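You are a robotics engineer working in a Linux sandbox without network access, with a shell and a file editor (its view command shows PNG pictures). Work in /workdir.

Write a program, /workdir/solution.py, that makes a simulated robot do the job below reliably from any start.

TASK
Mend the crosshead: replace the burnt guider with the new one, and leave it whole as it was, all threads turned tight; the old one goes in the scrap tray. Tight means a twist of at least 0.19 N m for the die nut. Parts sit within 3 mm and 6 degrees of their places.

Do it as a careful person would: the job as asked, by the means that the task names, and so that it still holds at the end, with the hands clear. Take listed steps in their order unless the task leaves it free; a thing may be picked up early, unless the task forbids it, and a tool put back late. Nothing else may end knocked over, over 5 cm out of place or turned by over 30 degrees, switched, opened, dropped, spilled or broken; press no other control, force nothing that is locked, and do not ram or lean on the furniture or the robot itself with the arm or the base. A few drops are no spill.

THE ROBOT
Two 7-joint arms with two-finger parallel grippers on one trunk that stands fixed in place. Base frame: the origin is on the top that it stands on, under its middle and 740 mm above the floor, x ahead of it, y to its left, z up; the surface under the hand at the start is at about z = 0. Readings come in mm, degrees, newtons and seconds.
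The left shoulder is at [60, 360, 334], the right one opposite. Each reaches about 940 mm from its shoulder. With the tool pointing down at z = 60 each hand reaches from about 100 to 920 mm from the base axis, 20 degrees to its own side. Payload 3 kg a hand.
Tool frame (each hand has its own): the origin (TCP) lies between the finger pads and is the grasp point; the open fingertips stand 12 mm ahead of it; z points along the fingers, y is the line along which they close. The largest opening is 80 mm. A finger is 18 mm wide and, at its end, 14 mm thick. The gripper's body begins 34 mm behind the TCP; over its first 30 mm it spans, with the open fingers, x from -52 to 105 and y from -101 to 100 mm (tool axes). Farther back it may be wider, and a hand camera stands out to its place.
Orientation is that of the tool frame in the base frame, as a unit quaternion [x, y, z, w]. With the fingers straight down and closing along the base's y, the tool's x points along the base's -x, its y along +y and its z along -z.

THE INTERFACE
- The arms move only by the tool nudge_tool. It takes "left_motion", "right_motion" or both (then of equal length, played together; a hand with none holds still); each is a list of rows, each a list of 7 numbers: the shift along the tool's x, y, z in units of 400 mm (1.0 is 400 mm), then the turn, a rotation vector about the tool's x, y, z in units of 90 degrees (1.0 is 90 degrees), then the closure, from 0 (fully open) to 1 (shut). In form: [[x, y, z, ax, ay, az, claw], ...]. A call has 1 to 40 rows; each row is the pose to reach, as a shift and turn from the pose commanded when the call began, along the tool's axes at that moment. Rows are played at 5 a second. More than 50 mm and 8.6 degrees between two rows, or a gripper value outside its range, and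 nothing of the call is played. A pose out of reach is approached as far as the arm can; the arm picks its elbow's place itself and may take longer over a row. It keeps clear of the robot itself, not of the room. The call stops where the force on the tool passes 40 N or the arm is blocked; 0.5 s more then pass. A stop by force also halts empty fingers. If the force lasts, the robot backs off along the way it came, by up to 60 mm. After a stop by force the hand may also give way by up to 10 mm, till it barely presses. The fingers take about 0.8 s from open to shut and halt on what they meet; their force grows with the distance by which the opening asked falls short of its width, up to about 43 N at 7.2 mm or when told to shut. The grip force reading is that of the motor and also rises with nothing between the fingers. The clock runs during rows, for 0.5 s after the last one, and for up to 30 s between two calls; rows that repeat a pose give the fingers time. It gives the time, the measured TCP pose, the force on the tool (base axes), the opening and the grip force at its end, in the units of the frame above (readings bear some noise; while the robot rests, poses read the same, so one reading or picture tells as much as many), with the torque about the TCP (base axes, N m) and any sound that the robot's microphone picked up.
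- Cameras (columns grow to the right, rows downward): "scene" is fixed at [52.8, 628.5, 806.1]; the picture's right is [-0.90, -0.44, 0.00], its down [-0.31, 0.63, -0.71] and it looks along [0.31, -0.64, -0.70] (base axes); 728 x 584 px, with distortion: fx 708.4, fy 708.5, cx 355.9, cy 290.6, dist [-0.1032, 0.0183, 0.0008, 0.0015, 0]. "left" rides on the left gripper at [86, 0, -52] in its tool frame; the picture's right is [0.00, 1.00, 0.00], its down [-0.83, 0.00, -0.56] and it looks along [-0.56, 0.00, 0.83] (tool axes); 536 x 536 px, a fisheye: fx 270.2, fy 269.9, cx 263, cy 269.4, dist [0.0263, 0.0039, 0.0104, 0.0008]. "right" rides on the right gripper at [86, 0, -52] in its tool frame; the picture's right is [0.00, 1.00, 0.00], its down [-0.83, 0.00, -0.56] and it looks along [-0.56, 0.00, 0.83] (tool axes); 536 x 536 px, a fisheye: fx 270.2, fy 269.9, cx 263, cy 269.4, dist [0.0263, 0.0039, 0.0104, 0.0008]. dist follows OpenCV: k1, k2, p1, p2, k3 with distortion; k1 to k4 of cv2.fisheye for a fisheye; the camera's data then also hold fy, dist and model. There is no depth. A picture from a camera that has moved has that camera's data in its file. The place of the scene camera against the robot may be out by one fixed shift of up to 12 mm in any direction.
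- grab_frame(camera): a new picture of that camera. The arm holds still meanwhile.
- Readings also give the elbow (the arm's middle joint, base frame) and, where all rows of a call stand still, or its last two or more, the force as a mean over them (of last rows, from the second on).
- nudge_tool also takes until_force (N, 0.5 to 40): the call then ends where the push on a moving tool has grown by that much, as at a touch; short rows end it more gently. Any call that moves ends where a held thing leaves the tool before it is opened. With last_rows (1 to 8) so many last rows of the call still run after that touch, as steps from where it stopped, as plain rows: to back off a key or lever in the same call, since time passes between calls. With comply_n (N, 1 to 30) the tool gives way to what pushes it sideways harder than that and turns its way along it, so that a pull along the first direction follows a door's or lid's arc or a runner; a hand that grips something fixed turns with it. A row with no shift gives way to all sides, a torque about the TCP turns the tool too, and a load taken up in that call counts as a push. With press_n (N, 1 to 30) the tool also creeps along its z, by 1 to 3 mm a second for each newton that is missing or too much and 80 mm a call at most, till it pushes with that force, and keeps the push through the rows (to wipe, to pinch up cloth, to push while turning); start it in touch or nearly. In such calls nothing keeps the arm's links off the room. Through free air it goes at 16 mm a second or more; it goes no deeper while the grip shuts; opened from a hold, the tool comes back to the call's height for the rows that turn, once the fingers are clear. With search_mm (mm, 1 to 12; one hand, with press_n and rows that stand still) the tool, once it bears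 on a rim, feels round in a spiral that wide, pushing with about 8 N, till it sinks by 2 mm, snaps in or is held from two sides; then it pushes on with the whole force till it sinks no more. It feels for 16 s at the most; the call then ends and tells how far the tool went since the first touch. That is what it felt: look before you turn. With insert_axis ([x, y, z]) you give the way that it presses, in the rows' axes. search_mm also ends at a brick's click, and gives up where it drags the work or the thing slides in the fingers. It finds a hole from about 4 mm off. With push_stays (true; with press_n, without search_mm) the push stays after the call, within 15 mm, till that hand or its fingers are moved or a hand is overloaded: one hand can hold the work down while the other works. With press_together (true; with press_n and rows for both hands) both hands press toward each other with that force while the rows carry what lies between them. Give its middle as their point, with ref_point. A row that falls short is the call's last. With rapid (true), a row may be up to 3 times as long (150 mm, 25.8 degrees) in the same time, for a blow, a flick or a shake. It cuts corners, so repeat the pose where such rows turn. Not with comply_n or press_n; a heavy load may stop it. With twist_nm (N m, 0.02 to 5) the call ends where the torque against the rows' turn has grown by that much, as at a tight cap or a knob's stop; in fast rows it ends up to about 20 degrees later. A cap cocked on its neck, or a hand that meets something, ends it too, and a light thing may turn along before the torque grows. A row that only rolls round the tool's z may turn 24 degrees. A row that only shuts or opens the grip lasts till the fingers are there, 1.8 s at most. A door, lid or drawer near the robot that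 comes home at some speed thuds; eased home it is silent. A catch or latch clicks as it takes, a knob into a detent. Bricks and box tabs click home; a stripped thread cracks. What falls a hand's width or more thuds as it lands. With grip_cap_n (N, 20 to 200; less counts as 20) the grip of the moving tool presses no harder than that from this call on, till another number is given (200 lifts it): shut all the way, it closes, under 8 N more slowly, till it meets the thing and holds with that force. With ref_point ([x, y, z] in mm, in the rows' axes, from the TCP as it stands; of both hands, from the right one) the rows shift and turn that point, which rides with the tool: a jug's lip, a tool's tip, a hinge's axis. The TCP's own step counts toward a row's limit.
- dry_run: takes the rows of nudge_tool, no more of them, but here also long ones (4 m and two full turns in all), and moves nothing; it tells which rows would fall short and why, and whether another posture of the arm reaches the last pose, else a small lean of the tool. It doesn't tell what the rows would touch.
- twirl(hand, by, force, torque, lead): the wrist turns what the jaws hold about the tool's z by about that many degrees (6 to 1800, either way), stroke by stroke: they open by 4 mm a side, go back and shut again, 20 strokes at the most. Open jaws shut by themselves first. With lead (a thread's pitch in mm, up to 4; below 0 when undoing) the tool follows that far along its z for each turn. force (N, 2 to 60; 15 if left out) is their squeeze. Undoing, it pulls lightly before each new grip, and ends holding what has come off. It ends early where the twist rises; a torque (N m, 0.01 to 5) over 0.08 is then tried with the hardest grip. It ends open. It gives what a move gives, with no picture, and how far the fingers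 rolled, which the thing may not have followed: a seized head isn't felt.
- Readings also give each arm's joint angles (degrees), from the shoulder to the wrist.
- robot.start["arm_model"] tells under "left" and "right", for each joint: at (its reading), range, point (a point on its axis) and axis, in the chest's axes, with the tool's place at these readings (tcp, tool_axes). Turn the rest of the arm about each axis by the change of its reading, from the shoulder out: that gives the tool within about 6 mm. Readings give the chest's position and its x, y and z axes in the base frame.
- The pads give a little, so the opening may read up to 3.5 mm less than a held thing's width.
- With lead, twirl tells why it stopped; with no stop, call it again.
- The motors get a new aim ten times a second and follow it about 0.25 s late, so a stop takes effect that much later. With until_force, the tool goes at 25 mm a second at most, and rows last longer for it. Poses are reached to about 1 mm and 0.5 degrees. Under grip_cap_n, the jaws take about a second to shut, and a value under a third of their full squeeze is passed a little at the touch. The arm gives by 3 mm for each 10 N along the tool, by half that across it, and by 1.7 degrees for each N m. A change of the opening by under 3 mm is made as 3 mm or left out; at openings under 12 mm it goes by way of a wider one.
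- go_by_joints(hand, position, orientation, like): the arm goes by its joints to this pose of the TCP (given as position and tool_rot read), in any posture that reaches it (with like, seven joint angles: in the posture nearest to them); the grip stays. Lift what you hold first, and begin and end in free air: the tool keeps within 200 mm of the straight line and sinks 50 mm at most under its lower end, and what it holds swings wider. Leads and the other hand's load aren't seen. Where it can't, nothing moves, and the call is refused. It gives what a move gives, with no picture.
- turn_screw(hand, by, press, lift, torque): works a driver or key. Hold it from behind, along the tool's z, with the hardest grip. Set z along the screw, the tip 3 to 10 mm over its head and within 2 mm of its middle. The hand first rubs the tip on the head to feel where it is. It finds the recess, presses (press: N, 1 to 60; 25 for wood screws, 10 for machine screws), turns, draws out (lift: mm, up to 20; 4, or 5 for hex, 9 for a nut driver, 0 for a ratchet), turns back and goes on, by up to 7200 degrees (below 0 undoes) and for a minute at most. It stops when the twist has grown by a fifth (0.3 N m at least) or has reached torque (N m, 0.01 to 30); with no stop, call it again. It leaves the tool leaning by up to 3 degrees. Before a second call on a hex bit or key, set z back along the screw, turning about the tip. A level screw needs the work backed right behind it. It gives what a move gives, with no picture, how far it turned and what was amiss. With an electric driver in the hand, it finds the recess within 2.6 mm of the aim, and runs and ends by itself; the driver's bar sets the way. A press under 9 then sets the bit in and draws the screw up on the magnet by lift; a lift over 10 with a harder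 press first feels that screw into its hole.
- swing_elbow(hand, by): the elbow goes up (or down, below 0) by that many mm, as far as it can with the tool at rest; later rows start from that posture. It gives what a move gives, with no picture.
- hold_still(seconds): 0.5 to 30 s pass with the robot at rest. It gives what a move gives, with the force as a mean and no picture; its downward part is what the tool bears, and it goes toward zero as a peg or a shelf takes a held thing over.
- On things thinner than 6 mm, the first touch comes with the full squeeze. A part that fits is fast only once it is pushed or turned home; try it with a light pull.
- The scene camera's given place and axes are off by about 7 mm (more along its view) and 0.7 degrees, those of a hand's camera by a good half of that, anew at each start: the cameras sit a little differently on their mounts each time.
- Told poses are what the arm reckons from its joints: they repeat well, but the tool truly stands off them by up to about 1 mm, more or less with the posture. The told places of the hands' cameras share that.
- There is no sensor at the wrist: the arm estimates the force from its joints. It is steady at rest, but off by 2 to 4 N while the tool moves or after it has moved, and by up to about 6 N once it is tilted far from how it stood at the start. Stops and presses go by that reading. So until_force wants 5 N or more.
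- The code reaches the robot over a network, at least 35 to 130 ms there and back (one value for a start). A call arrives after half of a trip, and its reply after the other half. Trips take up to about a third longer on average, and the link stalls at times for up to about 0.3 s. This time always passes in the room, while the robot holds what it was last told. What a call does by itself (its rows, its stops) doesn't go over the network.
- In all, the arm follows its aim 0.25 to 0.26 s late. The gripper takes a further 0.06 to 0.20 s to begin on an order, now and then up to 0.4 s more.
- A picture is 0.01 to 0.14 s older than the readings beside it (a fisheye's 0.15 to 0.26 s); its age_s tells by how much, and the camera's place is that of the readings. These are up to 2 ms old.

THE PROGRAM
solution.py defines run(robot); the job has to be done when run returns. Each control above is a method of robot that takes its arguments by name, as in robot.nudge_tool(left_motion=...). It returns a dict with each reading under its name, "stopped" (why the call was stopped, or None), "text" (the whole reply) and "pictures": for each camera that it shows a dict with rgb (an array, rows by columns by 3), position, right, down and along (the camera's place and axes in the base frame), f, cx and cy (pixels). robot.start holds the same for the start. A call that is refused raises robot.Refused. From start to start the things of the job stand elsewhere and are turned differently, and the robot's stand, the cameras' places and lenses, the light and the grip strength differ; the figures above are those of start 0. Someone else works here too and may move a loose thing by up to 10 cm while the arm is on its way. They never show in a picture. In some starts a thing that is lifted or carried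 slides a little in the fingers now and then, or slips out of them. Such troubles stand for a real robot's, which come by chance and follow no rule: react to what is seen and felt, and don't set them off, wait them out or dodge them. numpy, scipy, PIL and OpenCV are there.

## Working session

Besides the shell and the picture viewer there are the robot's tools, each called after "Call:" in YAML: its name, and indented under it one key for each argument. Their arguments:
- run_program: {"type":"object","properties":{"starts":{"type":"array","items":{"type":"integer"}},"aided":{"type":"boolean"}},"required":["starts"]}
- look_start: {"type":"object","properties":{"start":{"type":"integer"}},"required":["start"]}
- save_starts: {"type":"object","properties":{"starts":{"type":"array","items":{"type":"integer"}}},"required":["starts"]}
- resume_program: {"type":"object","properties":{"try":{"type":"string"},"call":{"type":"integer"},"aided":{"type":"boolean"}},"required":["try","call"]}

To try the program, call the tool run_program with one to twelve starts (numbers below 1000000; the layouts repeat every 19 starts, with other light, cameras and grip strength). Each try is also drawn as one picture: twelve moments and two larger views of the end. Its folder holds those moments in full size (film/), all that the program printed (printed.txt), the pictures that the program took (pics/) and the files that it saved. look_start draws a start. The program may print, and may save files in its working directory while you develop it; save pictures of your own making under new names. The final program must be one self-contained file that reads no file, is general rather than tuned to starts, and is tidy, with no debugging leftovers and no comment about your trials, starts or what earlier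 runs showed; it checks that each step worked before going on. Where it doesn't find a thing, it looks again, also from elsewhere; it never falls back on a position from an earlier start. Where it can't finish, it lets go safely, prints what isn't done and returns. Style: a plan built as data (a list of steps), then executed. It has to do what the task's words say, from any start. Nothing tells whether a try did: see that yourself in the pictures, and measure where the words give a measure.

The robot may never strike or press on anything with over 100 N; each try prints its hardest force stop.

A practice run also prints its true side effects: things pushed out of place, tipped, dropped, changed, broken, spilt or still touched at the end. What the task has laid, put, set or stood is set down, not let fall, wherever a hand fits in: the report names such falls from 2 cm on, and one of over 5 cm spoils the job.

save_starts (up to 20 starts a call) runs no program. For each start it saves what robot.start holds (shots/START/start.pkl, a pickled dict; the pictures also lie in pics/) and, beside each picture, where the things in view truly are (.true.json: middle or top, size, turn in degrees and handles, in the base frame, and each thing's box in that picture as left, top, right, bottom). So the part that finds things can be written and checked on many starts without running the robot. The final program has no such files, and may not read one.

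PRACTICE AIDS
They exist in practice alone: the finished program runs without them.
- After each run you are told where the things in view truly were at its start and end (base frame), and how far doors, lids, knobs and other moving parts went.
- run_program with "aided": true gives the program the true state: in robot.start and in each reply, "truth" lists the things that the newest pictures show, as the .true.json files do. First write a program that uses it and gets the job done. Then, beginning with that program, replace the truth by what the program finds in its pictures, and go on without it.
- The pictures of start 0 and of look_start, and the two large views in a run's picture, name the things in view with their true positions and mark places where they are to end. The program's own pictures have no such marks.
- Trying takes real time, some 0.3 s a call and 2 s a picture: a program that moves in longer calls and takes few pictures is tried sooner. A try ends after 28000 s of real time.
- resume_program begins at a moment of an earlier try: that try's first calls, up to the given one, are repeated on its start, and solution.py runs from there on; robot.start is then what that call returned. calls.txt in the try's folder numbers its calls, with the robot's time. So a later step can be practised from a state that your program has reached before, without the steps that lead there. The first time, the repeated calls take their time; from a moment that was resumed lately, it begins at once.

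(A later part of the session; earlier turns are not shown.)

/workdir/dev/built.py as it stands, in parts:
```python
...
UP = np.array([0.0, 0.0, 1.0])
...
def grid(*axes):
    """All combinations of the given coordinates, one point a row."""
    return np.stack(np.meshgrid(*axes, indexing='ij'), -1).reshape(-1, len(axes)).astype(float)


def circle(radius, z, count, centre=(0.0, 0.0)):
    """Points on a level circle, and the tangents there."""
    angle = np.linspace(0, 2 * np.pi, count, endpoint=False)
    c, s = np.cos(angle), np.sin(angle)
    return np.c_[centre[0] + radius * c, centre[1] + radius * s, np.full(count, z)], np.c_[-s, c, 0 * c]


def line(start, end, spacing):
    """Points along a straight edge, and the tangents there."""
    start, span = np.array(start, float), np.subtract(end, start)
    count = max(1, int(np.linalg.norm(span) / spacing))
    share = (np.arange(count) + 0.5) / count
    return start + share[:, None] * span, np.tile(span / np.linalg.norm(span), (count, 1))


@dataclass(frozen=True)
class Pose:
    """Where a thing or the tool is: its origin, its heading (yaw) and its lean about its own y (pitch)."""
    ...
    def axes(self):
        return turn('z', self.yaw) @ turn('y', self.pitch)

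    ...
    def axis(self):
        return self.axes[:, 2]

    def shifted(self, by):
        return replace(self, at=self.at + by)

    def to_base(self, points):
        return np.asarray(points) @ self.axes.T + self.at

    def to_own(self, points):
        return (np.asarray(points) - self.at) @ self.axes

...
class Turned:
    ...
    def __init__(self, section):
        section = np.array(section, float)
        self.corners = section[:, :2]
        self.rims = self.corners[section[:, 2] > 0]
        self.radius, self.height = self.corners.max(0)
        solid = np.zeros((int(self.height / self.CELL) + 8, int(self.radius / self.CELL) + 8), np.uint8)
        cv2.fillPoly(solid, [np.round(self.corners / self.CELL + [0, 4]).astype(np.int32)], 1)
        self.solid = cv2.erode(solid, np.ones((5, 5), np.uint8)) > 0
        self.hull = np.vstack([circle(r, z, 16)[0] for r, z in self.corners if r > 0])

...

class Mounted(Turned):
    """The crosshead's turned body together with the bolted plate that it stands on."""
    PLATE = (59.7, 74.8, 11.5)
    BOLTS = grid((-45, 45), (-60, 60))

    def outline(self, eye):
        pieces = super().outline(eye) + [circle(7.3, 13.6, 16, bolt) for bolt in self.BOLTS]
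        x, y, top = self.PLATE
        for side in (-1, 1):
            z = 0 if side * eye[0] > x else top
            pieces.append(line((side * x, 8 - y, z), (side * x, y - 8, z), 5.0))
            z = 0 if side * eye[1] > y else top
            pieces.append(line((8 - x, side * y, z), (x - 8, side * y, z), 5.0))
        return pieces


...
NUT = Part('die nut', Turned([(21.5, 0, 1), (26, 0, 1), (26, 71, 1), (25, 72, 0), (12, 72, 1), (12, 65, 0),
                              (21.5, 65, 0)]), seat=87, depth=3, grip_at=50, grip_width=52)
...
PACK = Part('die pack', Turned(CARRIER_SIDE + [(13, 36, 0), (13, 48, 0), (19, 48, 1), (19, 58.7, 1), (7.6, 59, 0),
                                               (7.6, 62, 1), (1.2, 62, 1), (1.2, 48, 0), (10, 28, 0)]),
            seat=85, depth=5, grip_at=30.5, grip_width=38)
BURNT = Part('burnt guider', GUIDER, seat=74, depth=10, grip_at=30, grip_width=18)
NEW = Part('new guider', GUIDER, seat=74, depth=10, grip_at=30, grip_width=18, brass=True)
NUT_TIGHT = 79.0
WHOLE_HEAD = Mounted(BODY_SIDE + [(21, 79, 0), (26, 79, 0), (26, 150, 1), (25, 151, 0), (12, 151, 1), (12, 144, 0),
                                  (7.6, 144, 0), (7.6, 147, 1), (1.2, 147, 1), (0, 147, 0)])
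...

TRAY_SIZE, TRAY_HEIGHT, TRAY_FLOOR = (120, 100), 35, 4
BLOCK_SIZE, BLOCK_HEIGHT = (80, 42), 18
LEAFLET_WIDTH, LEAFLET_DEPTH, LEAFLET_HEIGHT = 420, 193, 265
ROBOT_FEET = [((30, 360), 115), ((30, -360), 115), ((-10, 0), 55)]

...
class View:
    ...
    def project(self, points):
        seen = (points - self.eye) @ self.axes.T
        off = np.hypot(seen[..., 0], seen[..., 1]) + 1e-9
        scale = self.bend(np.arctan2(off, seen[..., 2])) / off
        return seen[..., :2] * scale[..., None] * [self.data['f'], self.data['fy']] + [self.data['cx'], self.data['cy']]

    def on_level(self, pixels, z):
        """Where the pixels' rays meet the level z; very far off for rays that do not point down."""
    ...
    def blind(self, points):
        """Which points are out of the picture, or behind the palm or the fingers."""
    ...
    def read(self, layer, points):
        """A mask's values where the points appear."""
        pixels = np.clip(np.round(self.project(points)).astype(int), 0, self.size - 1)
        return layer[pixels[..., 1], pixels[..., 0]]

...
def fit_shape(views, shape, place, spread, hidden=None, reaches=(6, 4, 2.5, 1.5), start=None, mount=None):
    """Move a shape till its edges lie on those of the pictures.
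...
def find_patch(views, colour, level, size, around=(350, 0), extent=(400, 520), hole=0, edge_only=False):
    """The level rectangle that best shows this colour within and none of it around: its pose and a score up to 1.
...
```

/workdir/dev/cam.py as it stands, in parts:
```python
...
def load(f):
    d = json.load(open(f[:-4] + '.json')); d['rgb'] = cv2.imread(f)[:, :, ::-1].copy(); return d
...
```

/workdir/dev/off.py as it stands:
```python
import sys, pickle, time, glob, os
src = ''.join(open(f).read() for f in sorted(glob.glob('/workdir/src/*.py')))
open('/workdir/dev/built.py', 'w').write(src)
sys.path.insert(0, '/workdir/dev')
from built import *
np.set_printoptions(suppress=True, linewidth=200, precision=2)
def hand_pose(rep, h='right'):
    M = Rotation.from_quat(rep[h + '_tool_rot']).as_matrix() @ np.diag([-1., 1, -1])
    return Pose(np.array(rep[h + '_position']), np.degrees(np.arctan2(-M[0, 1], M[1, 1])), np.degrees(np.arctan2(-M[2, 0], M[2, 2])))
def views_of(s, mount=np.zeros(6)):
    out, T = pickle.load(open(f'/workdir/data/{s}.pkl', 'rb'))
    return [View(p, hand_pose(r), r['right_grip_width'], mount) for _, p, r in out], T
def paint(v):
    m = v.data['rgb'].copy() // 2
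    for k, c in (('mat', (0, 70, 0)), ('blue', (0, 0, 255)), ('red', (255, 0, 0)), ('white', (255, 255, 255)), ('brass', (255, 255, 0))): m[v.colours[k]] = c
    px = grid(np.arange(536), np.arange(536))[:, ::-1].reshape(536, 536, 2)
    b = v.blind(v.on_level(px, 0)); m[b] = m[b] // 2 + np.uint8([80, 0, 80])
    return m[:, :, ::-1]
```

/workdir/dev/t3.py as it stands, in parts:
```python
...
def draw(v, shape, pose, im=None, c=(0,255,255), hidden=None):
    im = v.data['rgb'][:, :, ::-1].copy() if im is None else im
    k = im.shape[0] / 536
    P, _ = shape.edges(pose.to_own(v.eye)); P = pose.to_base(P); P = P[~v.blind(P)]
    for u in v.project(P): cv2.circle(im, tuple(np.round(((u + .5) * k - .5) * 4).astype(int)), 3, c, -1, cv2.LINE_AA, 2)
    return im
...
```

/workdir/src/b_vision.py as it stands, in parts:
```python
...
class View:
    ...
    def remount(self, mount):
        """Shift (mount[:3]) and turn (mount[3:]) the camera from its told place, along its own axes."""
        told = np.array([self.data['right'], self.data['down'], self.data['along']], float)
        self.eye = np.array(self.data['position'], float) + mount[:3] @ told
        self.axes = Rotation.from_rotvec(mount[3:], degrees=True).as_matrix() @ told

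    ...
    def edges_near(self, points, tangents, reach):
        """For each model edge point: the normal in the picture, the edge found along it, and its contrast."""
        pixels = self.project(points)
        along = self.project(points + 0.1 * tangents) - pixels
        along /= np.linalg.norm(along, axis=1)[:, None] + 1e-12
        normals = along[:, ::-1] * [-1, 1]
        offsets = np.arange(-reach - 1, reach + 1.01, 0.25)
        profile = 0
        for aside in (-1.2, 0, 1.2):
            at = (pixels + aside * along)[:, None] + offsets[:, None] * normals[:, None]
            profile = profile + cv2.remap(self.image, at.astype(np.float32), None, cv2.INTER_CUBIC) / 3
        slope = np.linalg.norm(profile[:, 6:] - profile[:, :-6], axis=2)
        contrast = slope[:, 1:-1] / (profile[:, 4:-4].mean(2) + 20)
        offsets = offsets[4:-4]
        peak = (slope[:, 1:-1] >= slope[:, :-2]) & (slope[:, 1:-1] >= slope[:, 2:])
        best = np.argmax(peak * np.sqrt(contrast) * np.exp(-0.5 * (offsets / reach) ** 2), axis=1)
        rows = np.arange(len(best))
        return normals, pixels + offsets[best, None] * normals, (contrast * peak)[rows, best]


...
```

```bash
cd /workdir && cat > src/c_bench.py <<'EOF'


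# ----------------------------------------------------------------------------------------------- bench

@dataclass
class Solid:
    """Room that is taken: a box with rounded upright edges, standing in its pose."""
    pose: Pose
    half: tuple
    top: float
    rounding: float = 0.0

    @classmethod
    def of(cls, part, pose):
        return cls(pose, (0, 0), part.shape.height, part.shape.radius)

    def distance(self, points):
        own = self.pose.to_own(points)
        aside = np.linalg.norm(np.maximum(abs(own[..., :2]) - self.half, 0), axis=-1) - self.rounding
        return np.maximum(aside, np.maximum(own[..., 2] - self.top, -own[..., 2]))

    def covers(self, eye, points, margin):
        """Which points lie behind it for this eye."""
        x, y = np.add(self.half, self.rounding)
        heights = self.pose.to_base(grid((-x, x), (-y, y), (0, self.top)))[:, 2]
        covered = np.zeros(len(points), bool)
        for level in np.linspace(max(heights.min(), 0), heights.max(), int(np.clip(np.ptp(heights) / 6, 3, 20))):
            share = (level - points[:, 2:]) / np.maximum(eye[2] - points[:, 2:], 1)
            covered |= (share[:, 0] >= 0) & (self.distance(points + share * (eye - points)) <= margin)
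        return covered


class Bench:
    """What stands where."""

    def __init__(self):
        self.head = self.tray = self.block = self.leaflet = None
        self.fitted = [BURNT, PACK, NUT]
        self.loose = {}
        self.nut_tight = True

    def seat(self, part):
        return self.head.shifted(UP * (NUT_TIGHT if part is NUT and self.nut_tight else part.seat))

    def furniture(self):
        """All but the crosshead and the parts."""
        solids = [Solid(Pose(np.array([*at, 0.0])), (0, 0), 330, radius) for at, radius in ROBOT_FEET]
        if self.tray:
            x, y = np.divide(TRAY_SIZE, 2)
            solids.append(Solid(self.tray, (x, y), TRAY_FLOOR))
            for side in (-1, 1):
                solids.append(Solid(self.tray.moved(side * (x - 2), 0), (2, y), TRAY_HEIGHT))
                solids.append(Solid(self.tray.moved(0, side * (y - 2)), (x, 2), TRAY_HEIGHT))
        if self.block:
            solids.append(Solid(self.block, np.divide(BLOCK_SIZE, 2), BLOCK_HEIGHT))
        if self.leaflet:
            depth, width, height, lean = LEAFLET_SIZE
            leaning = replace(self.leaflet, pitch=lean).moved(depth / 2, 0)
            solids.append(Solid(leaning, (depth / 2, width / 2), height / np.cos(np.radians(lean))))
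        return solids

    def fixture(self):
        """The crosshead's plate, body, stub, flange and terminal box."""
        head = self.head
        return [Solid(head, (60, 75), 14), Solid(head, (0, 0), 72, 42), Solid(head, (0, 0), 90, 21),
                Solid(head.moved(44, 0), (44, 28), 75), Solid(head.moved(0, 54), (20, 14), 62)]

    def parts(self, without=()):
        places = {part: self.seat(part) for part in self.fitted} | self.loose
        return [Solid.of(part, pose) for part, pose in places.items() if part not in without]

    def solids(self, without=()):
        return self.furniture() + self.fixture() + self.parts(without)

    def ground(self, at):
        """The height at which a thing rests here."""
        for pose, size, top in ((self.tray, TRAY_SIZE, TRAY_FLOOR), (self.block, BLOCK_SIZE, BLOCK_HEIGHT),
                                (self.head, PLATE_SIZE, PLATE_TOP)):
            if pose and (abs(pose.to_own(at)[:2]) < np.divide(size, 2)).all():
                return top
        return 0.0


def behind(solids, margin=0.5):
    """The test, for fit_shape, whether points lie behind any of these solids."""
    return lambda view, points: np.any([solid.covers(view.eye, points, margin) for solid in solids] or False, axis=0)


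def clearance(solids, points):
    """The least distance of the points from the solids and from the bench."""
    return min(points[..., 2].min(), *(solid.distance(points).min() for solid in solids))


class Strays:
    """What a picture shows on the bench apart from the known things."""

    def __init__(self, view, solids):
        self.view = view
        self.bare = view.colours['mat'] | view.colours['blue'] | view.colours['red']
        rows, columns = np.nonzero(~self.bare)
        points = view.on_level(np.c_[columns, rows], 0)
        keep = (abs(points[:, :2] - WORK_MIDDLE) < WORK_EXTENT).all(1) & ~view.blind(points)
        for solid in solids:
            keep[keep] = ~solid.covers(view.eye, points[keep], 3)
        mask = np.zeros(self.bare.shape, np.uint8)
        mask[rows[keep], columns[keep]] = 1
        mask = cv2.morphologyEx(mask, cv2.MORPH_OPEN, np.ones((3, 3), np.uint8))
        mask = cv2.morphologyEx(mask, cv2.MORPH_CLOSE, np.ones((5, 5), np.uint8))
        _, self.labels, stats, self.middles = cv2.connectedComponentsWithStats(mask)
        self.areas = stats[:, cv2.CC_STAT_AREA]

    def silhouette(self, shape, pose):
        mask = np.zeros(self.bare.shape, np.uint8)
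        corners = cv2.convexHull(self.view.project(pose.to_base(shape.hull)).astype(np.float32))
        return cv2.fillConvexPoly(mask, np.round(corners * 8).astype(np.int32), 1, shift=3) > 0

    def overlap(self, part, pose):
        """How well the part's silhouette agrees with the blob that it covers, from 0 to 1."""
        inside = self.silhouette(part.shape, pose)
        counts = np.bincount(self.labels[inside], minlength=2)
        blob = 1 + counts[1:].argmax()
        if counts[blob] < 20:
            return 0.0
        if (self.view.colours['brass'][inside & (self.labels == blob)].mean() > 0.3) != part.brass:
            return 0.0
        missing = (self.bare[inside] & (self.labels[inside] == 0)).sum()
        return counts[1:].sum() / (self.areas[blob] + counts[1:].sum() - counts[blob] + missing
                                   + 0.3 * (inside.sum() - counts[1:].sum() - missing))

    def guesses(self, part, bench):
        """Poses of the part, standing, lying or upside down, that could explain a blob of the right size."""
        shape = part.shape
        for middle, area in zip(self.middles[1:], self.areas[1:]):
            foot = self.view.on_level(middle, shape.radius)
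            scale = self.view.data['f'] / np.linalg.norm(foot - self.view.eye)
            if not 0.3 < area / scale ** 2 / (2 * shape.radius * max(shape.height, shape.radius)) < 2.5:
                continue
            for yaw, pitch in [(0, 0), (0, 180)] + [(yaw, 90) for yaw in range(0, 360, 15)]:
                height = bench.ground(foot) + (shape.radius if pitch == 90 else shape.height / 2)
                pose = Pose(self.view.on_level(middle, height), yaw, pitch)
                yield pose.shifted(-pose.axis * shape.height / 2)


def settle(views, part, guess, hidden):
    """Fit a resting part: it may shift on its ground and, if it lies, turn about its middle."""
    half = part.shape.height / 2

    def place(values):
        turned = replace(guess, yaw=guess.yaw + values[2])
        return turned.shifted([*values[:2], 0] + half * (guess.axis - turned.axis))

    return fit_shape(views, part.shape, place, (5, 5, 10 if guess.pitch % 180 else 0.01), hidden, (7, 5, 3, 2, 1.5))


def find_part(views, part, bench, others=()):
    """The pose of a loose part and how sure that is, from 0 to 1. `others` are solids that the bench doesn't list."""
    solids = bench.solids(without=[part]) + list(others)
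    hidden = behind(solids)
    best = (0.0, None)
    for view in views:
        strays = Strays(view, solids)
        guesses = sorted(strays.guesses(part, bench), key=lambda pose: -strays.overlap(part, pose))
        chosen = [pose for pitch, count in ((0, 1), (180, 1), (90, 4))
                  for pose in [pose for pose in guesses if pose.pitch == pitch][:count]]
        for guess in chosen + ([bench.loose[part]] if part in bench.loose else []):
            fit = settle([view], part, guess, hidden)
            score = np.sqrt(fit.match * strays.overlap(part, fit.pose))
            if DEBUG: print('   ', guess.pitch, fit.pose.at, round(fit.pose.yaw), round(fit.match, 2), round(strays.overlap(part, fit.pose), 2))
            best = max(best, (score, fit.pose), key=lambda entry: entry[0])
    return best[1], best[0]
DEBUG = 0
EOF
python - <<'EOF'
s = open('/workdir/src/a_shapes.py').read()
s = s.replace('''    def to_base(self, points):''', '''    def moved(self, x, y, z=0.0):
        """Shifted along its own axes."""
        return replace(self, at=self.to_base([x, y, z]))

    def to_base(self, points):''')
s = s.replace("LEAFLET_WIDTH, LEAFLET_DEPTH, LEAFLET_HEIGHT = 420, 193, 265\n", "PLATE_SIZE, PLATE_TOP = (120, 150), 11.5\nLEAFLET_SIZE = (150, 420, 265, 34)      # depth, width, height and lean\nWORK_MIDDLE, WORK_EXTENT = (350, 0), (330, 520)\n")
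s = s.replace("@dataclass(frozen=True)\nclass Pose", "@dataclass(frozen=True, eq=False)\nclass Pose")
open('/workdir/src/a_shapes.py','w').write(s)
EOF
cat > dev/t4.py <<'EOF'
from off import *
import built
from t3 import draw
mounts = pickle.load(open('mounts.pkl', 'rb'))
ims = []
for s in range(19, 38):
    vs, T = views_of(s, mounts[s][0]); t0 = time.time()
    b = Bench(); b.head = mounts[s][1]
    b.tray = find_patch(vs[:2], 'red', 18, TRAY_SIZE)[0]; b.block = find_patch(vs[:2], 'white', 12, BLOCK_SIZE)[0]
    b.leaflet = find_patch(vs[:2], 'white', 0, (12, 420), edge_only=True)[0].moved(-6, 0)
    g = np.array(T['new guider']['centre'])
    out = []
    for sel in ([0], [1], [2,3,4], [5]):
        t0 = time.time()
        p, sc = find_part([vs[i] for i in sel], NEW, b)
        out.append(f"{(p.to_base([0,0,25]) - g)[:2].round(1)} {p.pitch} {p.yaw:.0f} {sc:.2f} {time.time()-t0:.1f}s" if p else 'none')
    print(s, ' | '.join(out))
    if s in (20, 26, 30, 35):
        st = Strays(vs[5], b.solids()); im = vs[5].data['rgb'][:, :, ::-1].copy(); im[st.labels > 0] = (255, 0, 255)
        im2 = cv2.resize(vs[5].data['rgb'][:, :, ::-1], None, fx=4, fy=4, interpolation=cv2.INTER_CUBIC)
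        if p: draw(vs[5], NEW.shape, p, im2)
        u = (vs[5].project(g) * 4).astype(int)
        ims.append(np.vstack([im[:420, 68:468], im2[u[1]-200:u[1]+200, u[0]-200:u[0]+200]]))
cv2.imwrite('/workdir/pics/m.png', np.hstack(ims))
EOF
cd dev && python t4.py
```

```text
19 [ 1.  -1.6] 0 0 0.79 0.5s | none | [-0.1 -0.6] 0 0 0.84 1.3s | [ 0.6 -0.8] 0 0 0.79 0.5s
20 [-0.5 -1.8] 90 182 0.68 0.7s | [0.3 1.1] 90 6 0.64 0.7s | [ 0.1 -0.6] 90 7 0.71 1.8s | [-0.4 -1.2] 90 182 0.60 0.8s
21 [ 3.1 -4.6] 0 0 0.78 0.5s | [ 3.8 -3.9] 0 0 0.80 0.5s | [-5.1  1.9] 0 0 0.88 1.8s | [5.3 3.6] 0 0 0.73 0.6s
22 [-0.2 -1.3] 0 0 0.86 0.5s | [-0.2 -1.5] 0 0 0.84 0.5s | [-0.5 -2. ] 0 0 0.86 1.6s | [-0.3 -1.5] 0 0 0.85 0.4s
23 [-0.4  0.2] 0 0 0.79 0.5s | [-0.9  4. ] 0 0 0.77 0.5s | [-0.7 -1.4] 0 0 0.86 1.7s | [-0.3  0.3] 0 0 0.82 0.5s
24 [-0.5  0.2] 0 0 0.82 0.5s | [-0.2 -0.1] 0 0 0.81 0.6s | [-0.9  0.5] 0 0 0.86 1.9s | [-0.   0.4] 0 0 0.82 0.6s
25 none | [ 0.2 -2.3] 0 0 0.87 0.5s | [-0.3 -3.1] 0 0 0.88 1.5s | [ 0.1 -1. ] 0 0 0.87 0.4s
26 none | none | [ 0.6 -0.7] 0 -0 0.85 1.9s | none
27 [-0.6 -1.2] 0 0 0.84 0.4s | [-0.5 -1.9] 0 0 0.86 0.4s | [-0.4 -2.1] 0 0 0.86 1.6s | [-0.5 -1.1] 0 0 0.83 0.5s
28 [ 0.4 -2.1] 0 0 0.83 0.6s | [-1.   2.5] 0 0 0.59 0.6s | [ 0.8 -2.1] 0 0 0.87 1.8s | [ 0.4 -1.2] 0 0 0.75 0.6s
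29 [ 2.1 -0.9] 0 -0 0.88 0.5s | [ 2.7 -1.1] 0 0 0.89 0.5s | [ 2.3 -0.8] 0 0 0.84 1.6s | [ 1.6 -0.2] 0 0 0.82 0.6s
30 [4.4 0.9] 90 270 0.73 0.5s | [5.1 3.1] 90 269 0.66 0.4s | [ 0.  -5.1] 90 270 0.67 1.7s | [-2.3  1.7] 90 269 0.71 0.6s
31 [ 0.3 -0.4] 0 0 0.69 0.6s | none | [-0.4 -0.5] 0 0 0.77 1.5s | [ 0.2 -0.1] 0 0 0.73 0.5s
32 [-1.   0.7] 0 0 0.86 0.5s | [-0.8  0. ] 0 0 0.88 0.5s | [-1.1  0. ] 0 0 0.88 1.5s | [-0.6 -0.4] 0 0 0.85 0.4s
33 [ 1.4 -6.8] 0 0 0.84 0.5s | [ 2.1 -6.4] 0 0 0.86 0.5s | [ 2.6 -7. ] 0 0 0.89 1.6s | [3.6 1.3] 0 0 0.77 0.6s
34 [4.7 0.4] 180 0 0.72 0.5s | [1.7 0.5] 0 0 0.89 0.5s | [0.9 0.3] 0 0 0.89 1.6s | [1.1 0.5] 0 0 0.85 0.4s
35 [0.6 0.6] 0 0 0.82 0.5s | [ 0.1 -0. ] 0 0 0.86 0.5s | [-1.3 -0.8] 0 0 0.82 1.8s | [0.6 0.2] 0 0 0.81 0.4s
36 none | none | [-0.3  0.2] 0 0 0.71 2.3s | none
37 [ 3.1 -2.5] 180 0 0.70 0.5s | [ 0.9 -0.2] 0 0 0.85 0.6s | [-0.2 -1. ] 0 0 0.89 2.3s | [ 0.6 -0.6] 0 0 0.86 0.4s/workdir/dev/built.py:288: RuntimeWarning: invalid value encountered in sqrt
  best = np.argmax(peak * np.sqrt(contrast) * np.exp(-0.5 * (offsets / reach) ** 2), axis=1)
```

View /workdir/pics/m.png

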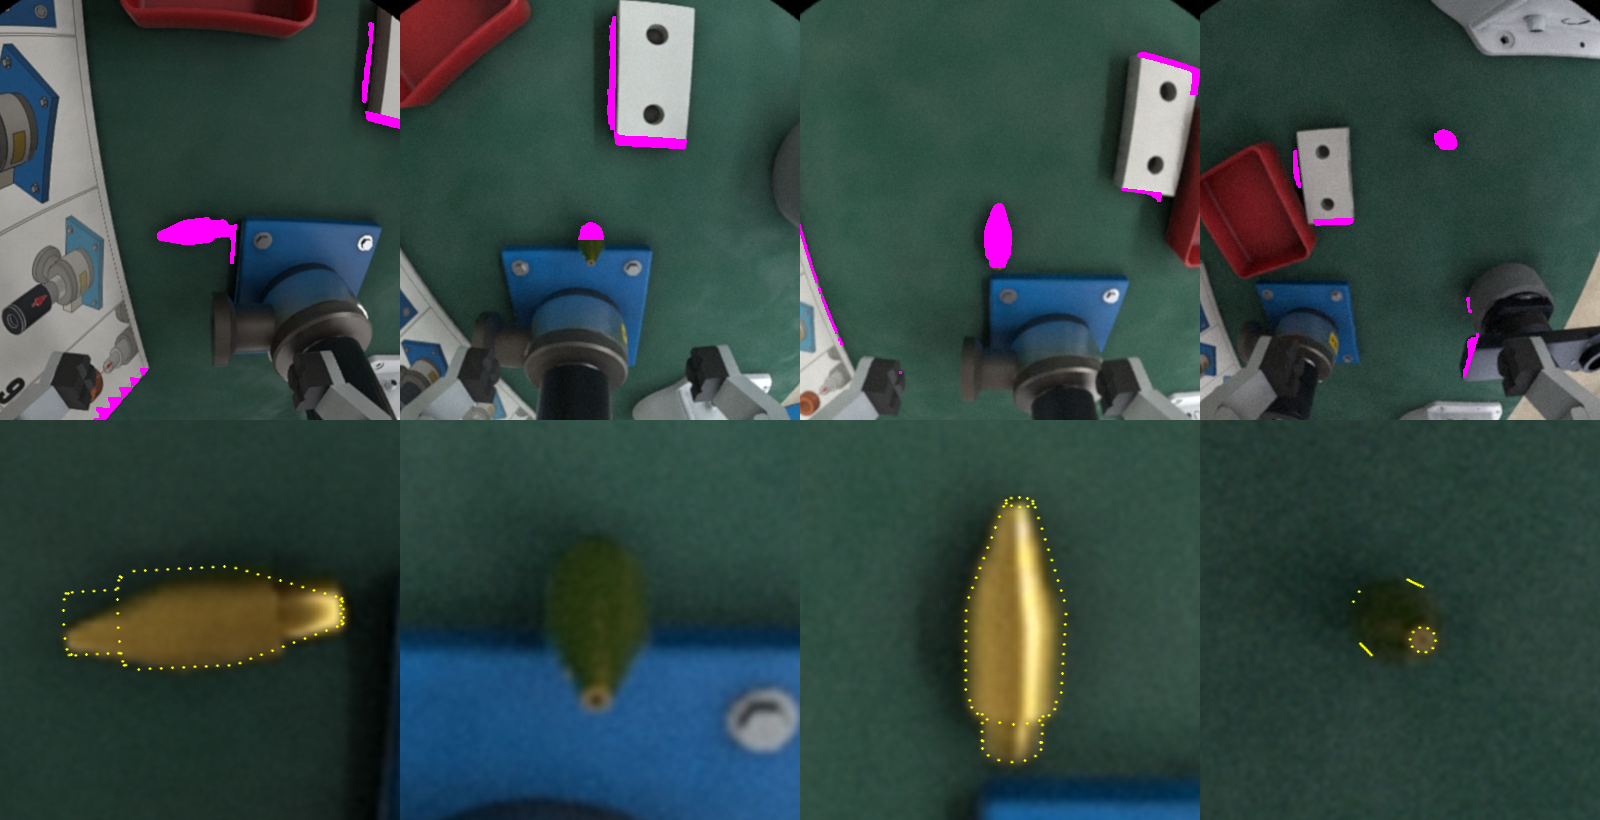

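```bash
cd /workdir && python - <<'EOF'
s = open('/workdir/src/a_shapes.py').read()
old = s[s.index('class Mounted(Turned):'):s.index('@dataclass(frozen=True)\nclass Part')]
new = '''class Slab:
    """A box seen from above: the lower edges of the sides that face the eye, and the upper edges of the others."""

    def __init__(self, length, width, top, upper_only=False):
        self.half, self.top, self.upper_only = np.array([length, width]) / 2, top, upper_only

    def outline(self, eye):
        pieces = []
        for across, side in ((0, -1), (0, 1), (1, -1), (1, 1)):
            ends = np.zeros((2, 3))
            ends[:, across] = side * self.half[across]
            ends[:, 1 - across] = np.array([-1, 1]) * (self.half[1 - across] - 8)
            ends[:, 2] = 0 if side * eye[across] > self.half[across] and not self.upper_only else self.top
            pieces.append(line(*ends, 5.0))
        return pieces

    def edges(self, eye):
        return tuple(np.vstack(column) for column in zip(*self.outline(eye)))


class Mounted(Turned):
    """The crosshead's turned body together with the bolted plate that it stands on."""

    def outline(self, eye):
        return super().outline(eye) + PLATE.outline(eye) + [circle(7.3, 13.6, 16, bolt) for bolt in BOLTS]


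'''
s = s.replace(old, new)
s = s[:s.index('TRAY_SIZE, TRAY_HEIGHT')] + '''PLATE = Slab(119.4, 149.6, 11.5)
BOLTS = grid((-45, 45), (-60, 60))
TRAY, TRAY_FLOOR = Slab(120, 100, 35), 4
HOLDER = Slab(84, 44, 20, upper_only=True)
LEAFLET_DEPTH, LEAFLET_WIDTH, LEAFLET_HEIGHT, LEAFLET_LEAN = 150, 420, 265, 34
ROBOT_FEET = [((30, 360), 115), ((30, -360), 115), ((-10, 0), 55)]
WORK_MIDDLE, WORK_EXTENT = (350, 0), (330, 520)
'''
open('/workdir/src/a_shapes.py','w').write(s)
s = open('/workdir/src/b_vision.py').read()
s = s.replace("contrast = slope[:, 1:-1] / (profile[:, 4:-4].mean(2) + 20)", "contrast = slope[:, 1:-1] / (abs(profile[:, 4:-4]).mean(2) + 20)")
open('/workdir/src/b_vision.py','w').write(s)
EOF
cat > src/c_bench.py <<'EOF'


# ----------------------------------------------------------------------------------------------- bench

@dataclass
class Solid:
    """Room that is taken: a box with rounded upright edges. A plain one is told from the parts by its colour."""
    pose: Pose
    half: tuple
    top: float
    rounding: float = 0.0
    plain: bool = False

    @classmethod
    def of(cls, part, pose):
        return cls(pose, (0, 0), part.shape.height, part.shape.radius)

    def distance(self, points):
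        own = self.pose.to_own(points)
        aside = np.linalg.norm(np.maximum(abs(own[..., :2]) - self.half, 0), axis=-1) - self.rounding
        return np.maximum(aside, np.maximum(own[..., 2] - self.top, -own[..., 2]))

    def covers(self, eye, points, margin):
        """Which points lie behind it for this eye."""
        x, y = np.add(self.half, self.rounding)
        heights = self.pose.to_base(grid((-x, x), (-y, y), (0, self.top)))[:, 2]
        covered = np.zeros(len(points), bool)
        for level in np.linspace(max(heights.min(), 0), heights.max(), int(np.clip(np.ptp(heights) / 6, 3, 20))):
            share = (level - points[:, 2:]) / np.maximum(eye[2] - points[:, 2:], 1)
            covered |= (share[:, 0] >= 0) & (self.distance(points + share * (eye - points)) <= margin)
        return covered


class Bench:
    """What stands where."""

    def __init__(self):
        self.head = self.tray = self.holder = self.leaflet = None
        self.fitted = [BURNT, PACK, NUT]
        self.loose = {}
        self.nut_tight = True

    def seat(self, part):
        return self.head.shifted(UP * (NUT_TIGHT if part is NUT and self.nut_tight else part.seat))

    def furniture(self):
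        """All but the crosshead and the parts."""
        solids = [Solid(Pose(np.array([*at, 0.0])), (0, 0), 330, radius) for at, radius in ROBOT_FEET]
        if self.tray:
            x, y = TRAY.half
            solids.append(Solid(self.tray, (x, y), TRAY_FLOOR, plain=True))
            for side in (-1, 1):
                solids.append(Solid(self.tray.moved(side * (x - 2), 0), (2, y), TRAY.top, plain=True))
                solids.append(Solid(self.tray.moved(0, side * (y - 2)), (x, 2), TRAY.top, plain=True))
        if self.holder:
            solids.append(Solid(self.holder, HOLDER.half, HOLDER.top))
        if self.leaflet:
            leaning = replace(self.leaflet, pitch=LEAFLET_LEAN).moved(LEAFLET_DEPTH / 2, 0)
            solids.append(Solid(leaning, (LEAFLET_DEPTH / 2, LEAFLET_WIDTH / 2), LEAFLET_HEIGHT / leaning.axis[2]))
        return solids

    def fixture(self):
        """The crosshead's flange, terminal box, body, stub, plate and bolts."""
        head = self.head
        return [Solid(head.moved(44, 0, 15), (44, 28), 60), Solid(head.moved(0, 54, 25), (20, 14), 37),
                Solid(head, (0, 0), 72, 42), Solid(head, (0, 0), 90, 21),
                Solid(head, PLATE.half, PLATE.top, plain=True),
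                *(Solid(head.moved(*bolt), (0, 0), 18, 8) for bolt in BOLTS)]

    def parts(self, without=()):
        places = {part: self.seat(part) for part in self.fitted} | self.loose
        return [Solid.of(part, pose) for part, pose in places.items() if part not in without]

    def solids(self, without=()):
        return self.furniture() + self.fixture() + self.parts(without)

    def ground(self, at):
        """The height at which a thing rests here."""
        for pose, slab, top in ((self.tray, TRAY, TRAY_FLOOR), (self.holder, HOLDER, HOLDER.top),
                                (self.head, PLATE, PLATE.top)):
            if pose and (abs(pose.to_own(at)[:2]) < slab.half).all():
                return top
        return 0.0


def behind(solids, margin=0.5):
    """The test, for fit_shape, whether points lie behind any of these solids."""
    return lambda view, points: np.any([solid.covers(view.eye, points, margin) for solid in solids] or False, axis=0)


def clearance(solids, points):
    """The least distance of the points from the solids and from the bench."""
    return min(points[..., 2].min(), *(solid.distance(points).min() for solid in solids))


class Strays:
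    """The blobs that a picture shows on the bench apart from the known things; on request only those of brass."""

    def __init__(self, view, solids, brass=False):
        self.view = view
        colours = view.colours
        self.bare = ~colours['brass'] if brass else colours['mat'] | colours['blue'] | colours['red']
        rows, columns = np.nonzero(~self.bare)
        points = view.on_level(np.c_[columns, rows], 0)
        keep = (abs(points[:, :2] - WORK_MIDDLE) < WORK_EXTENT).all(1) & ~view.blind(points)
        for solid in solids:
            if not solid.plain:
                keep[keep] = ~solid.covers(view.eye, points[keep], 3)
        mask = np.zeros(self.bare.shape, np.uint8)
        mask[rows[keep], columns[keep]] = 1
        mask = cv2.morphologyEx(mask, cv2.MORPH_OPEN, np.ones((3, 3), np.uint8))
        mask = cv2.morphologyEx(mask, cv2.MORPH_CLOSE, np.ones((5, 5), np.uint8))
        _, self.labels, stats, self.middles = cv2.connectedComponentsWithStats(mask)
        self.areas = stats[:, cv2.CC_STAT_AREA]

    def overlap(self, part, pose):
        """How well the part's silhouette agrees with the blob that it covers, from 0 to 1."""
        corners = cv2.convexHull(self.view.project(pose.to_base(part.shape.hull)).astype(np.float32))
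        inside = np.zeros(self.bare.shape, np.uint8)
        inside = cv2.fillConvexPoly(inside, np.round(corners * 8).astype(np.int32), 1, shift=3) > 0
        counts = np.bincount(self.labels[inside], minlength=2)
        blob = 1 + counts[1:].argmax()
        if counts[blob] < 20 or (not part.brass and self.view.colours['brass'][inside].mean() > 0.6):
            return 0.0
        shared, beyond = counts[1:].sum(), self.areas[blob] - counts[blob]
        missing = (self.bare[inside] & (self.labels[inside] == 0)).sum()
        return shared / (shared + beyond + missing + 0.3 * (counts[0] - missing))

    def guesses(self, part, bench):
        """Poses of the part, standing or lying either way round, for the blobs that are most like it."""
        shape = part.shape

        def resting(middle, yaw, pitch):
            height = shape.radius if pitch == 90 else shape.height / 2
            height += bench.ground(self.view.on_level(middle, height))
            return Pose(self.view.on_level(middle, height), yaw, pitch).moved(0, 0, -shape.height / 2)

        groups = []
        for middle, area in zip(self.middles[1:], self.areas[1:]):
            scale = self.view.data['f'] / np.linalg.norm(self.view.on_level(middle, shape.radius) - self.view.eye)
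            if 0.15 < area / scale ** 2 / (2 * shape.radius * max(shape.height, shape.radius)) < 2.5:
                yaw = max(range(0, 180, 15), key=lambda yaw: self.overlap(part, resting(middle, yaw, 90)))
                groups.append([resting(middle, *turned) for turned in ((0, 0), (yaw, 90), (yaw + 180, 90))]
                              + [resting(middle, 0, 180)] * shape.flat_top)
        groups.sort(key=lambda poses: -max(self.overlap(part, pose) for pose in poses))
        return sum(groups[:2], [])


def settle(views, shape, guess, hidden=None, middle=0.0, turns=True, spread=5):
    """Fit a resting thing: it may shift on its ground and turn about the point `middle` of its own z."""
    def place(values):
        turned = replace(guess, yaw=guess.yaw + values[2])
        return turned.shifted([*values[:2], 0] + middle * (guess.axis - turned.axis))

    return fit_shape(views, shape, place, (spread, spread, 10 if turns else 0.01), hidden, (8, 6, 4, 3, 2, 1.5))


def find_part(views, part, bench, others=()):
    """The pose of a loose part and how sure that is, from 0 to 1. `others` are solids that the bench doesn't list."""
    solids = bench.solids(without=[part]) + list(others)
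    found = [(None, 0.0)]
    for view in views:
        strays = Strays(view, solids, part.brass)
        for guess in strays.guesses(part, bench) + ([bench.loose[part]] if part in bench.loose else []):
            fit = settle([view], part.shape, guess, behind(solids), part.shape.height / 2, guess.pitch % 180)
            found.append((fit.pose, np.sqrt(fit.match * strays.overlap(part, fit.pose))))
            if DEBUG: print('   ', guess.pitch, fit.pose.at, round(fit.pose.yaw), round(fit.match, 2), round(strays.overlap(part, fit.pose), 2))
    return max(found, key=lambda entry: entry[1])


def find_slab(views, slab, colour, hidden, **where):
    """The pose of the tray or the holder and how sure that is, from 0 to 1."""
    rough, likeness = find_patch(views, colour, 0.7 * slab.top, 2 * slab.half, **where)
    fit = max((settle(views, slab, replace(rough, yaw=rough.yaw + by), hidden, spread=10) for by in (0, 90)),
              key=lambda fit: fit.match)
    return fit.pose, np.sqrt(likeness * fit.match)


def fit_head(views, guess, mount):
    """Fit the whole crosshead together with a correction of the camera's mount, from several first guesses."""
    def place(values):
        return Pose(guess.at + [*values[:2], 0], guess.yaw + values[2])

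    spread = (8, 8, 3, 3, 3, 3, 0.5, 0.5, 0.5)
    fits = [fit_shape(views, WHOLE_HEAD, place, spread, reaches=(12, 10, 8, 6, 4, 3, 2, 1.5), mount=mount,
                      start=[x, y] + [0] * 7) for x, y in ((0, 0), (5, 5), (-5, 5), (5, -5), (-5, -5))]
    best = max(fits, key=lambda fit: fit.match)
    return best, mount + best.values[-6:]
DEBUG = 0
EOF
python - <<'EOF'
s = open('/workdir/src/a_shapes.py').read()
s = s.replace("        solid = np.zeros((int(self.height", "        self.flat_top = bool(self.corners[self.corners[:, 1] > self.height - 1, 0].max() > 7)\n        solid = np.zeros((int(self.height")
open('/workdir/src/a_shapes.py','w').write(s)
EOF
cat > dev/t5.py <<'EOF'
from off import *
import built
from t3 import draw
mounts = {}; ims = []
for s in range(19, 38):
    vs, T = views_of(s); t0 = time.time()
    b = Bench()
    plate, ps = find_patch(vs[:2], 'blue', 11, (120, 150), hole=48)
    f, m = fit_head(vs[:5], plate, np.zeros(6))
    for v in vs: v.remount(m)
    b.head = f.pose; mounts[s] = (m, f.pose)
    c = np.array(T['die nut']['centre'])
    hid = behind(b.fixture() + b.parts())
    b.tray, ts = find_slab(vs[:2], TRAY, 'red', hid); b.holder, hs = find_slab(vs[:2], HOLDER, 'white', hid)
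    b.leaflet = find_patch(vs[:2], 'white', 0, (12, 420), edge_only=True)[0].moved(-6, 0)
    g = np.array(T['new guider']['centre'])
    out = [f"{(f.pose.at - c)[:2].round(1)} {f.match:.2f} tray {(b.tray.at - T['scrap tray']['centre'])[:2].round(1)} {(b.tray.yaw - T['scrap tray']['yaw'] + 90) % 180 - 90:.0f} {ts:.2f} hold {(b.holder.at - c)[:2].round(0)} {hs:.2f}"]
    for sel in ([0, 1], [5]):
        p, sc = find_part([vs[i] for i in sel], NEW, b)
        out.append(f"{(p.to_base([0,0,25]) - g)[:2].round(1)} {p.pitch} {p.yaw:.0f} {sc:.2f}" if p else 'none')
    print(s, ' | '.join(out), round(time.time() - t0, 1))
    if s in (20, 26, 30, 24):
        st = Strays(vs[5], b.solids()); im = vs[5].data['rgb'][:, :, ::-1].copy(); im[st.labels > 0] = (255, 0, 255)
        draw(vs[5], HOLDER, b.holder, im); draw(vs[5], TRAY, b.tray, im)
        ims.append(im[:420])
cv2.imwrite('/workdir/pics/m.png', np.vstack([np.hstack(ims[:2]), np.hstack(ims[2:])]))
pickle.dump(mounts, open('mounts.pkl', 'wb'))
EOF
cd dev && python t5.py
```

```text
19 [ 0.5 -0.8] 0.75 tray [ 0.3 -1.6] 0 0.81 hold [ -50. -199.] 0.81 | [ 1.1 -1.8] 0 0 0.64 | [ 0.5 -0.7] 0 0 0.68 4.0
20 [ 0.3 -0.3] 0.73 tray [ 2.3 -1.3] -0 0.75 hold [ -49. -198.] 0.84 | [0.3 1. ] 90 7 0.68 | [-0.5 -1.3] 90 182 0.64 4.2
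21 [0.6 0.9] 0.76 tray [ 0.5 -0.5] 1 0.75 hold [ -49. -196.] 0.78 | [0.1 0.2] 0 0 0.70 | [0.8 0.8] 0 0 0.70 4.2
22 [-0.1 -1.1] 0.75 tray [-0.8 -1.4] -0 0.84 hold [ -50. -199.] 0.84 | [-0.1 -1.4] 0 0 0.78 | [-0.3 -1.5] 0 0 0.81 4.2
23 [-0.5  0.7] 0.73 tray [-0.5  0.1] -0 0.82 hold [ -50. -196.] 0.83 | [ 0.4 -6.3] 90 98 0.74 | [-0.3  0.4] 0 0 0.79 4.2
24 [-0.   0.9] 0.75 tray [0.  0.8] -1 0.78 hold [ -50. -196.] 0.84 | [-0.4  0.4] 0 0 0.76 | [-0.   0.4] 0 0 0.79 4.1
25 [ 0. -1.] 0.76 tray [-0.1 -1.3] 0 0.82 hold [ -50. -198.] 0.85 | [ 0.2 -2.1] 0 0 0.79 | [ 0.1 -1. ] 0 0 0.83 4.2
26 [ 1.  -0.7] 0.73 tray [ 1.8 -0.8] 2 0.72 hold [ -48. -199.] 0.82 | [ 0.7 -1.8] 0 0 0.67 | [ 1.  -1.6] 0 0 0.67 4.0
27 [-0.4 -1.1] 0.75 tray [-0.4 -1.6] -0 0.84 hold [ -51. -198.] 0.85 | [-0.5 -1.8] 0 0 0.80 | [-0.5 -1.1] 0 0 0.80 4.1
28 [ 0.3 -1.1] 0.76 tray [-1.1 -0.7] -0 0.78 hold [ -49. -199.] 0.82 | [ 0.2 -3. ] 0 0 0.70 | [ 0.4 -1.2] 0 0 0.71 4.1
29 [ 1.3 -0.4] 0.76 tray [ 2.  -1.7] 0 0.78 hold [ -49. -198.] 0.84 | [ 2.1 -1. ] 0 -0 0.81 | [ 1.6 -0.1] 0 0 0.78 4.1
30 [ 0.6 -0.9] 0.72 tray [ 4.3 -1.1] 0 0.76 hold [ -49. -198.] 0.77 | [ 1.8 -0. ] 90 269 0.67 | [ 1.3 -1.9] 90 272 0.67 4.1
31 [-0.7 -0.3] 0.74 tray [-0.1 -0.8] 0 0.79 hold [ -50. -198.] 0.84 | [ 0.5 -1.1] 0 0 0.57 | [ 0.2 -0. ] 0 0 0.65 4.0
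32 [-1.3 -0.1] 0.74 tray [1.  0.5] -0 0.74 hold [ -51. -196.] 0.85 | [-0.8  0.1] 0 0 0.80 | [-0.6 -0.4] 0 0 0.82 4.2
33 [ 0.3 -1.3] 0.74 tray [-1.1 -4.3] -0 0.81 hold [ -51. -198.] 0.82 | [-0.1 -3. ] 0 0 0.78 | [-0.1 -1.6] 0 0 0.74 4.2
34 [0.9 0.6] 0.74 tray [0.7 0.4] -0 0.83 hold [ -48. -195.] 0.86 | [1.7 0.5] 0 0 0.82 | [1.1 0.5] 0 0 0.82 4.1
35 [ 0.5 -0.3] 0.72 tray [ 0.2 -1.3] -1 0.75 hold [ -49. -196.] 0.83 | [-4.  -8.1] 90 64 0.77 | [0.6 0.2] 0 0 0.71 4.3
36 [0.1 0.2] 0.73 tray [-0.8 -0.2] -0 0.87 hold [ -49. -198.] 0.80 | [ 0.2 -0.2] 0 0 0.72 | [-0. -1.] 0 0 0.67 4.1
37 [ 0.3 -0.7] 0.75 tray [ 0.8 -1.5] 0 0.78 hold [ -50. -198.] 0.83 | [ 0.9 -0.2] 0 0 0.77 | [ 0.6 -0.6] 0 0 0.82 4.1
```

```bash
cd /workdir && cat > dev/t6.py <<'EOF'
from off import *
import built
from t3 import draw
built.DEBUG = 1
mounts = pickle.load(open('mounts.pkl', 'rb')); ims = []
for s in (20, 30, 19, 31, 22):
    vs, T = views_of(s, mounts[s][0]); b = Bench(); b.head = mounts[s][1]
    b.leaflet = find_patch(vs[:2], 'white', 0, (12, 420), edge_only=True)[0].moved(-6, 0)
    g = np.array(T['new guider']['centre']); v = vs[5]
    print(s); p, sc = find_part([v], NEW, b)
    st = Strays(v, b.solids(), True); u = (v.project(g)).astype(int)
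    crop = lambda m: cv2.resize(m[u[1]-50:u[1]+50, u[0]-50:u[0]+50], None, fx=3, fy=3, interpolation=cv2.INTER_NEAREST)
    im = v.data['rgb'][:, :, ::-1].copy(); im2 = im.copy(); im2[st.labels > 0] = (255, 0, 255)
    L = np.log(v.image + 8); bl = np.clip(128 + 200 * (L[..., 2] - L[..., 1]), 0, 255).astype(np.uint8)
    big = draw(v, NEW.shape, p, cv2.resize(im, None, fx=3, fy=3, interpolation=cv2.INTER_CUBIC))
    ims.append(np.vstack([big[u[1]*3-150:u[1]*3+150, u[0]*3-150:u[0]*3+150], crop(im2), crop(cv2.merge([bl]*3))]))
cv2.imwrite('/workdir/pics/m.png', np.hstack(ims))
EOF
cd dev && python t6.py
```

```text
20
    0 [298.67  73.68   0.  ] 0 0.24 0.38
    90 [276.58  85.44   9.  ] 4 0.45 0.71
    90 [326.47  84.58   9.  ] 182 0.52 0.78
30
    0 [360.67 -16.39   0.  ] 0 0.36 0.74
    90 [357.31 -34.6    9.  ] 86 0.49 0.81
    90 [359.41  12.12   9.  ] 272 0.49 0.91
19
    0 [219.55 126.26   0.  ] 0 0.72 0.65
    90 [220.01 104.64   9.  ] 91 0.29 0.45
    90 [216.61 155.18   9.  ] 276 0.29 0.48
31
    0 [185.23 152.99   0.  ] 0 0.67 0.63
    90 [188.42 132.84   9.  ] 93 0.35 0.41
    90 [188.52 180.27   9.  ] 269 0.3 0.39
22
    0 [154.73 -39.49   0.  ] 0 0.8 0.83
    90 [154.29 -62.01   9.  ] 88 0.29 0.54
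    90 [154.7  -11.91   9.  ] 271 0.32 0.58
```

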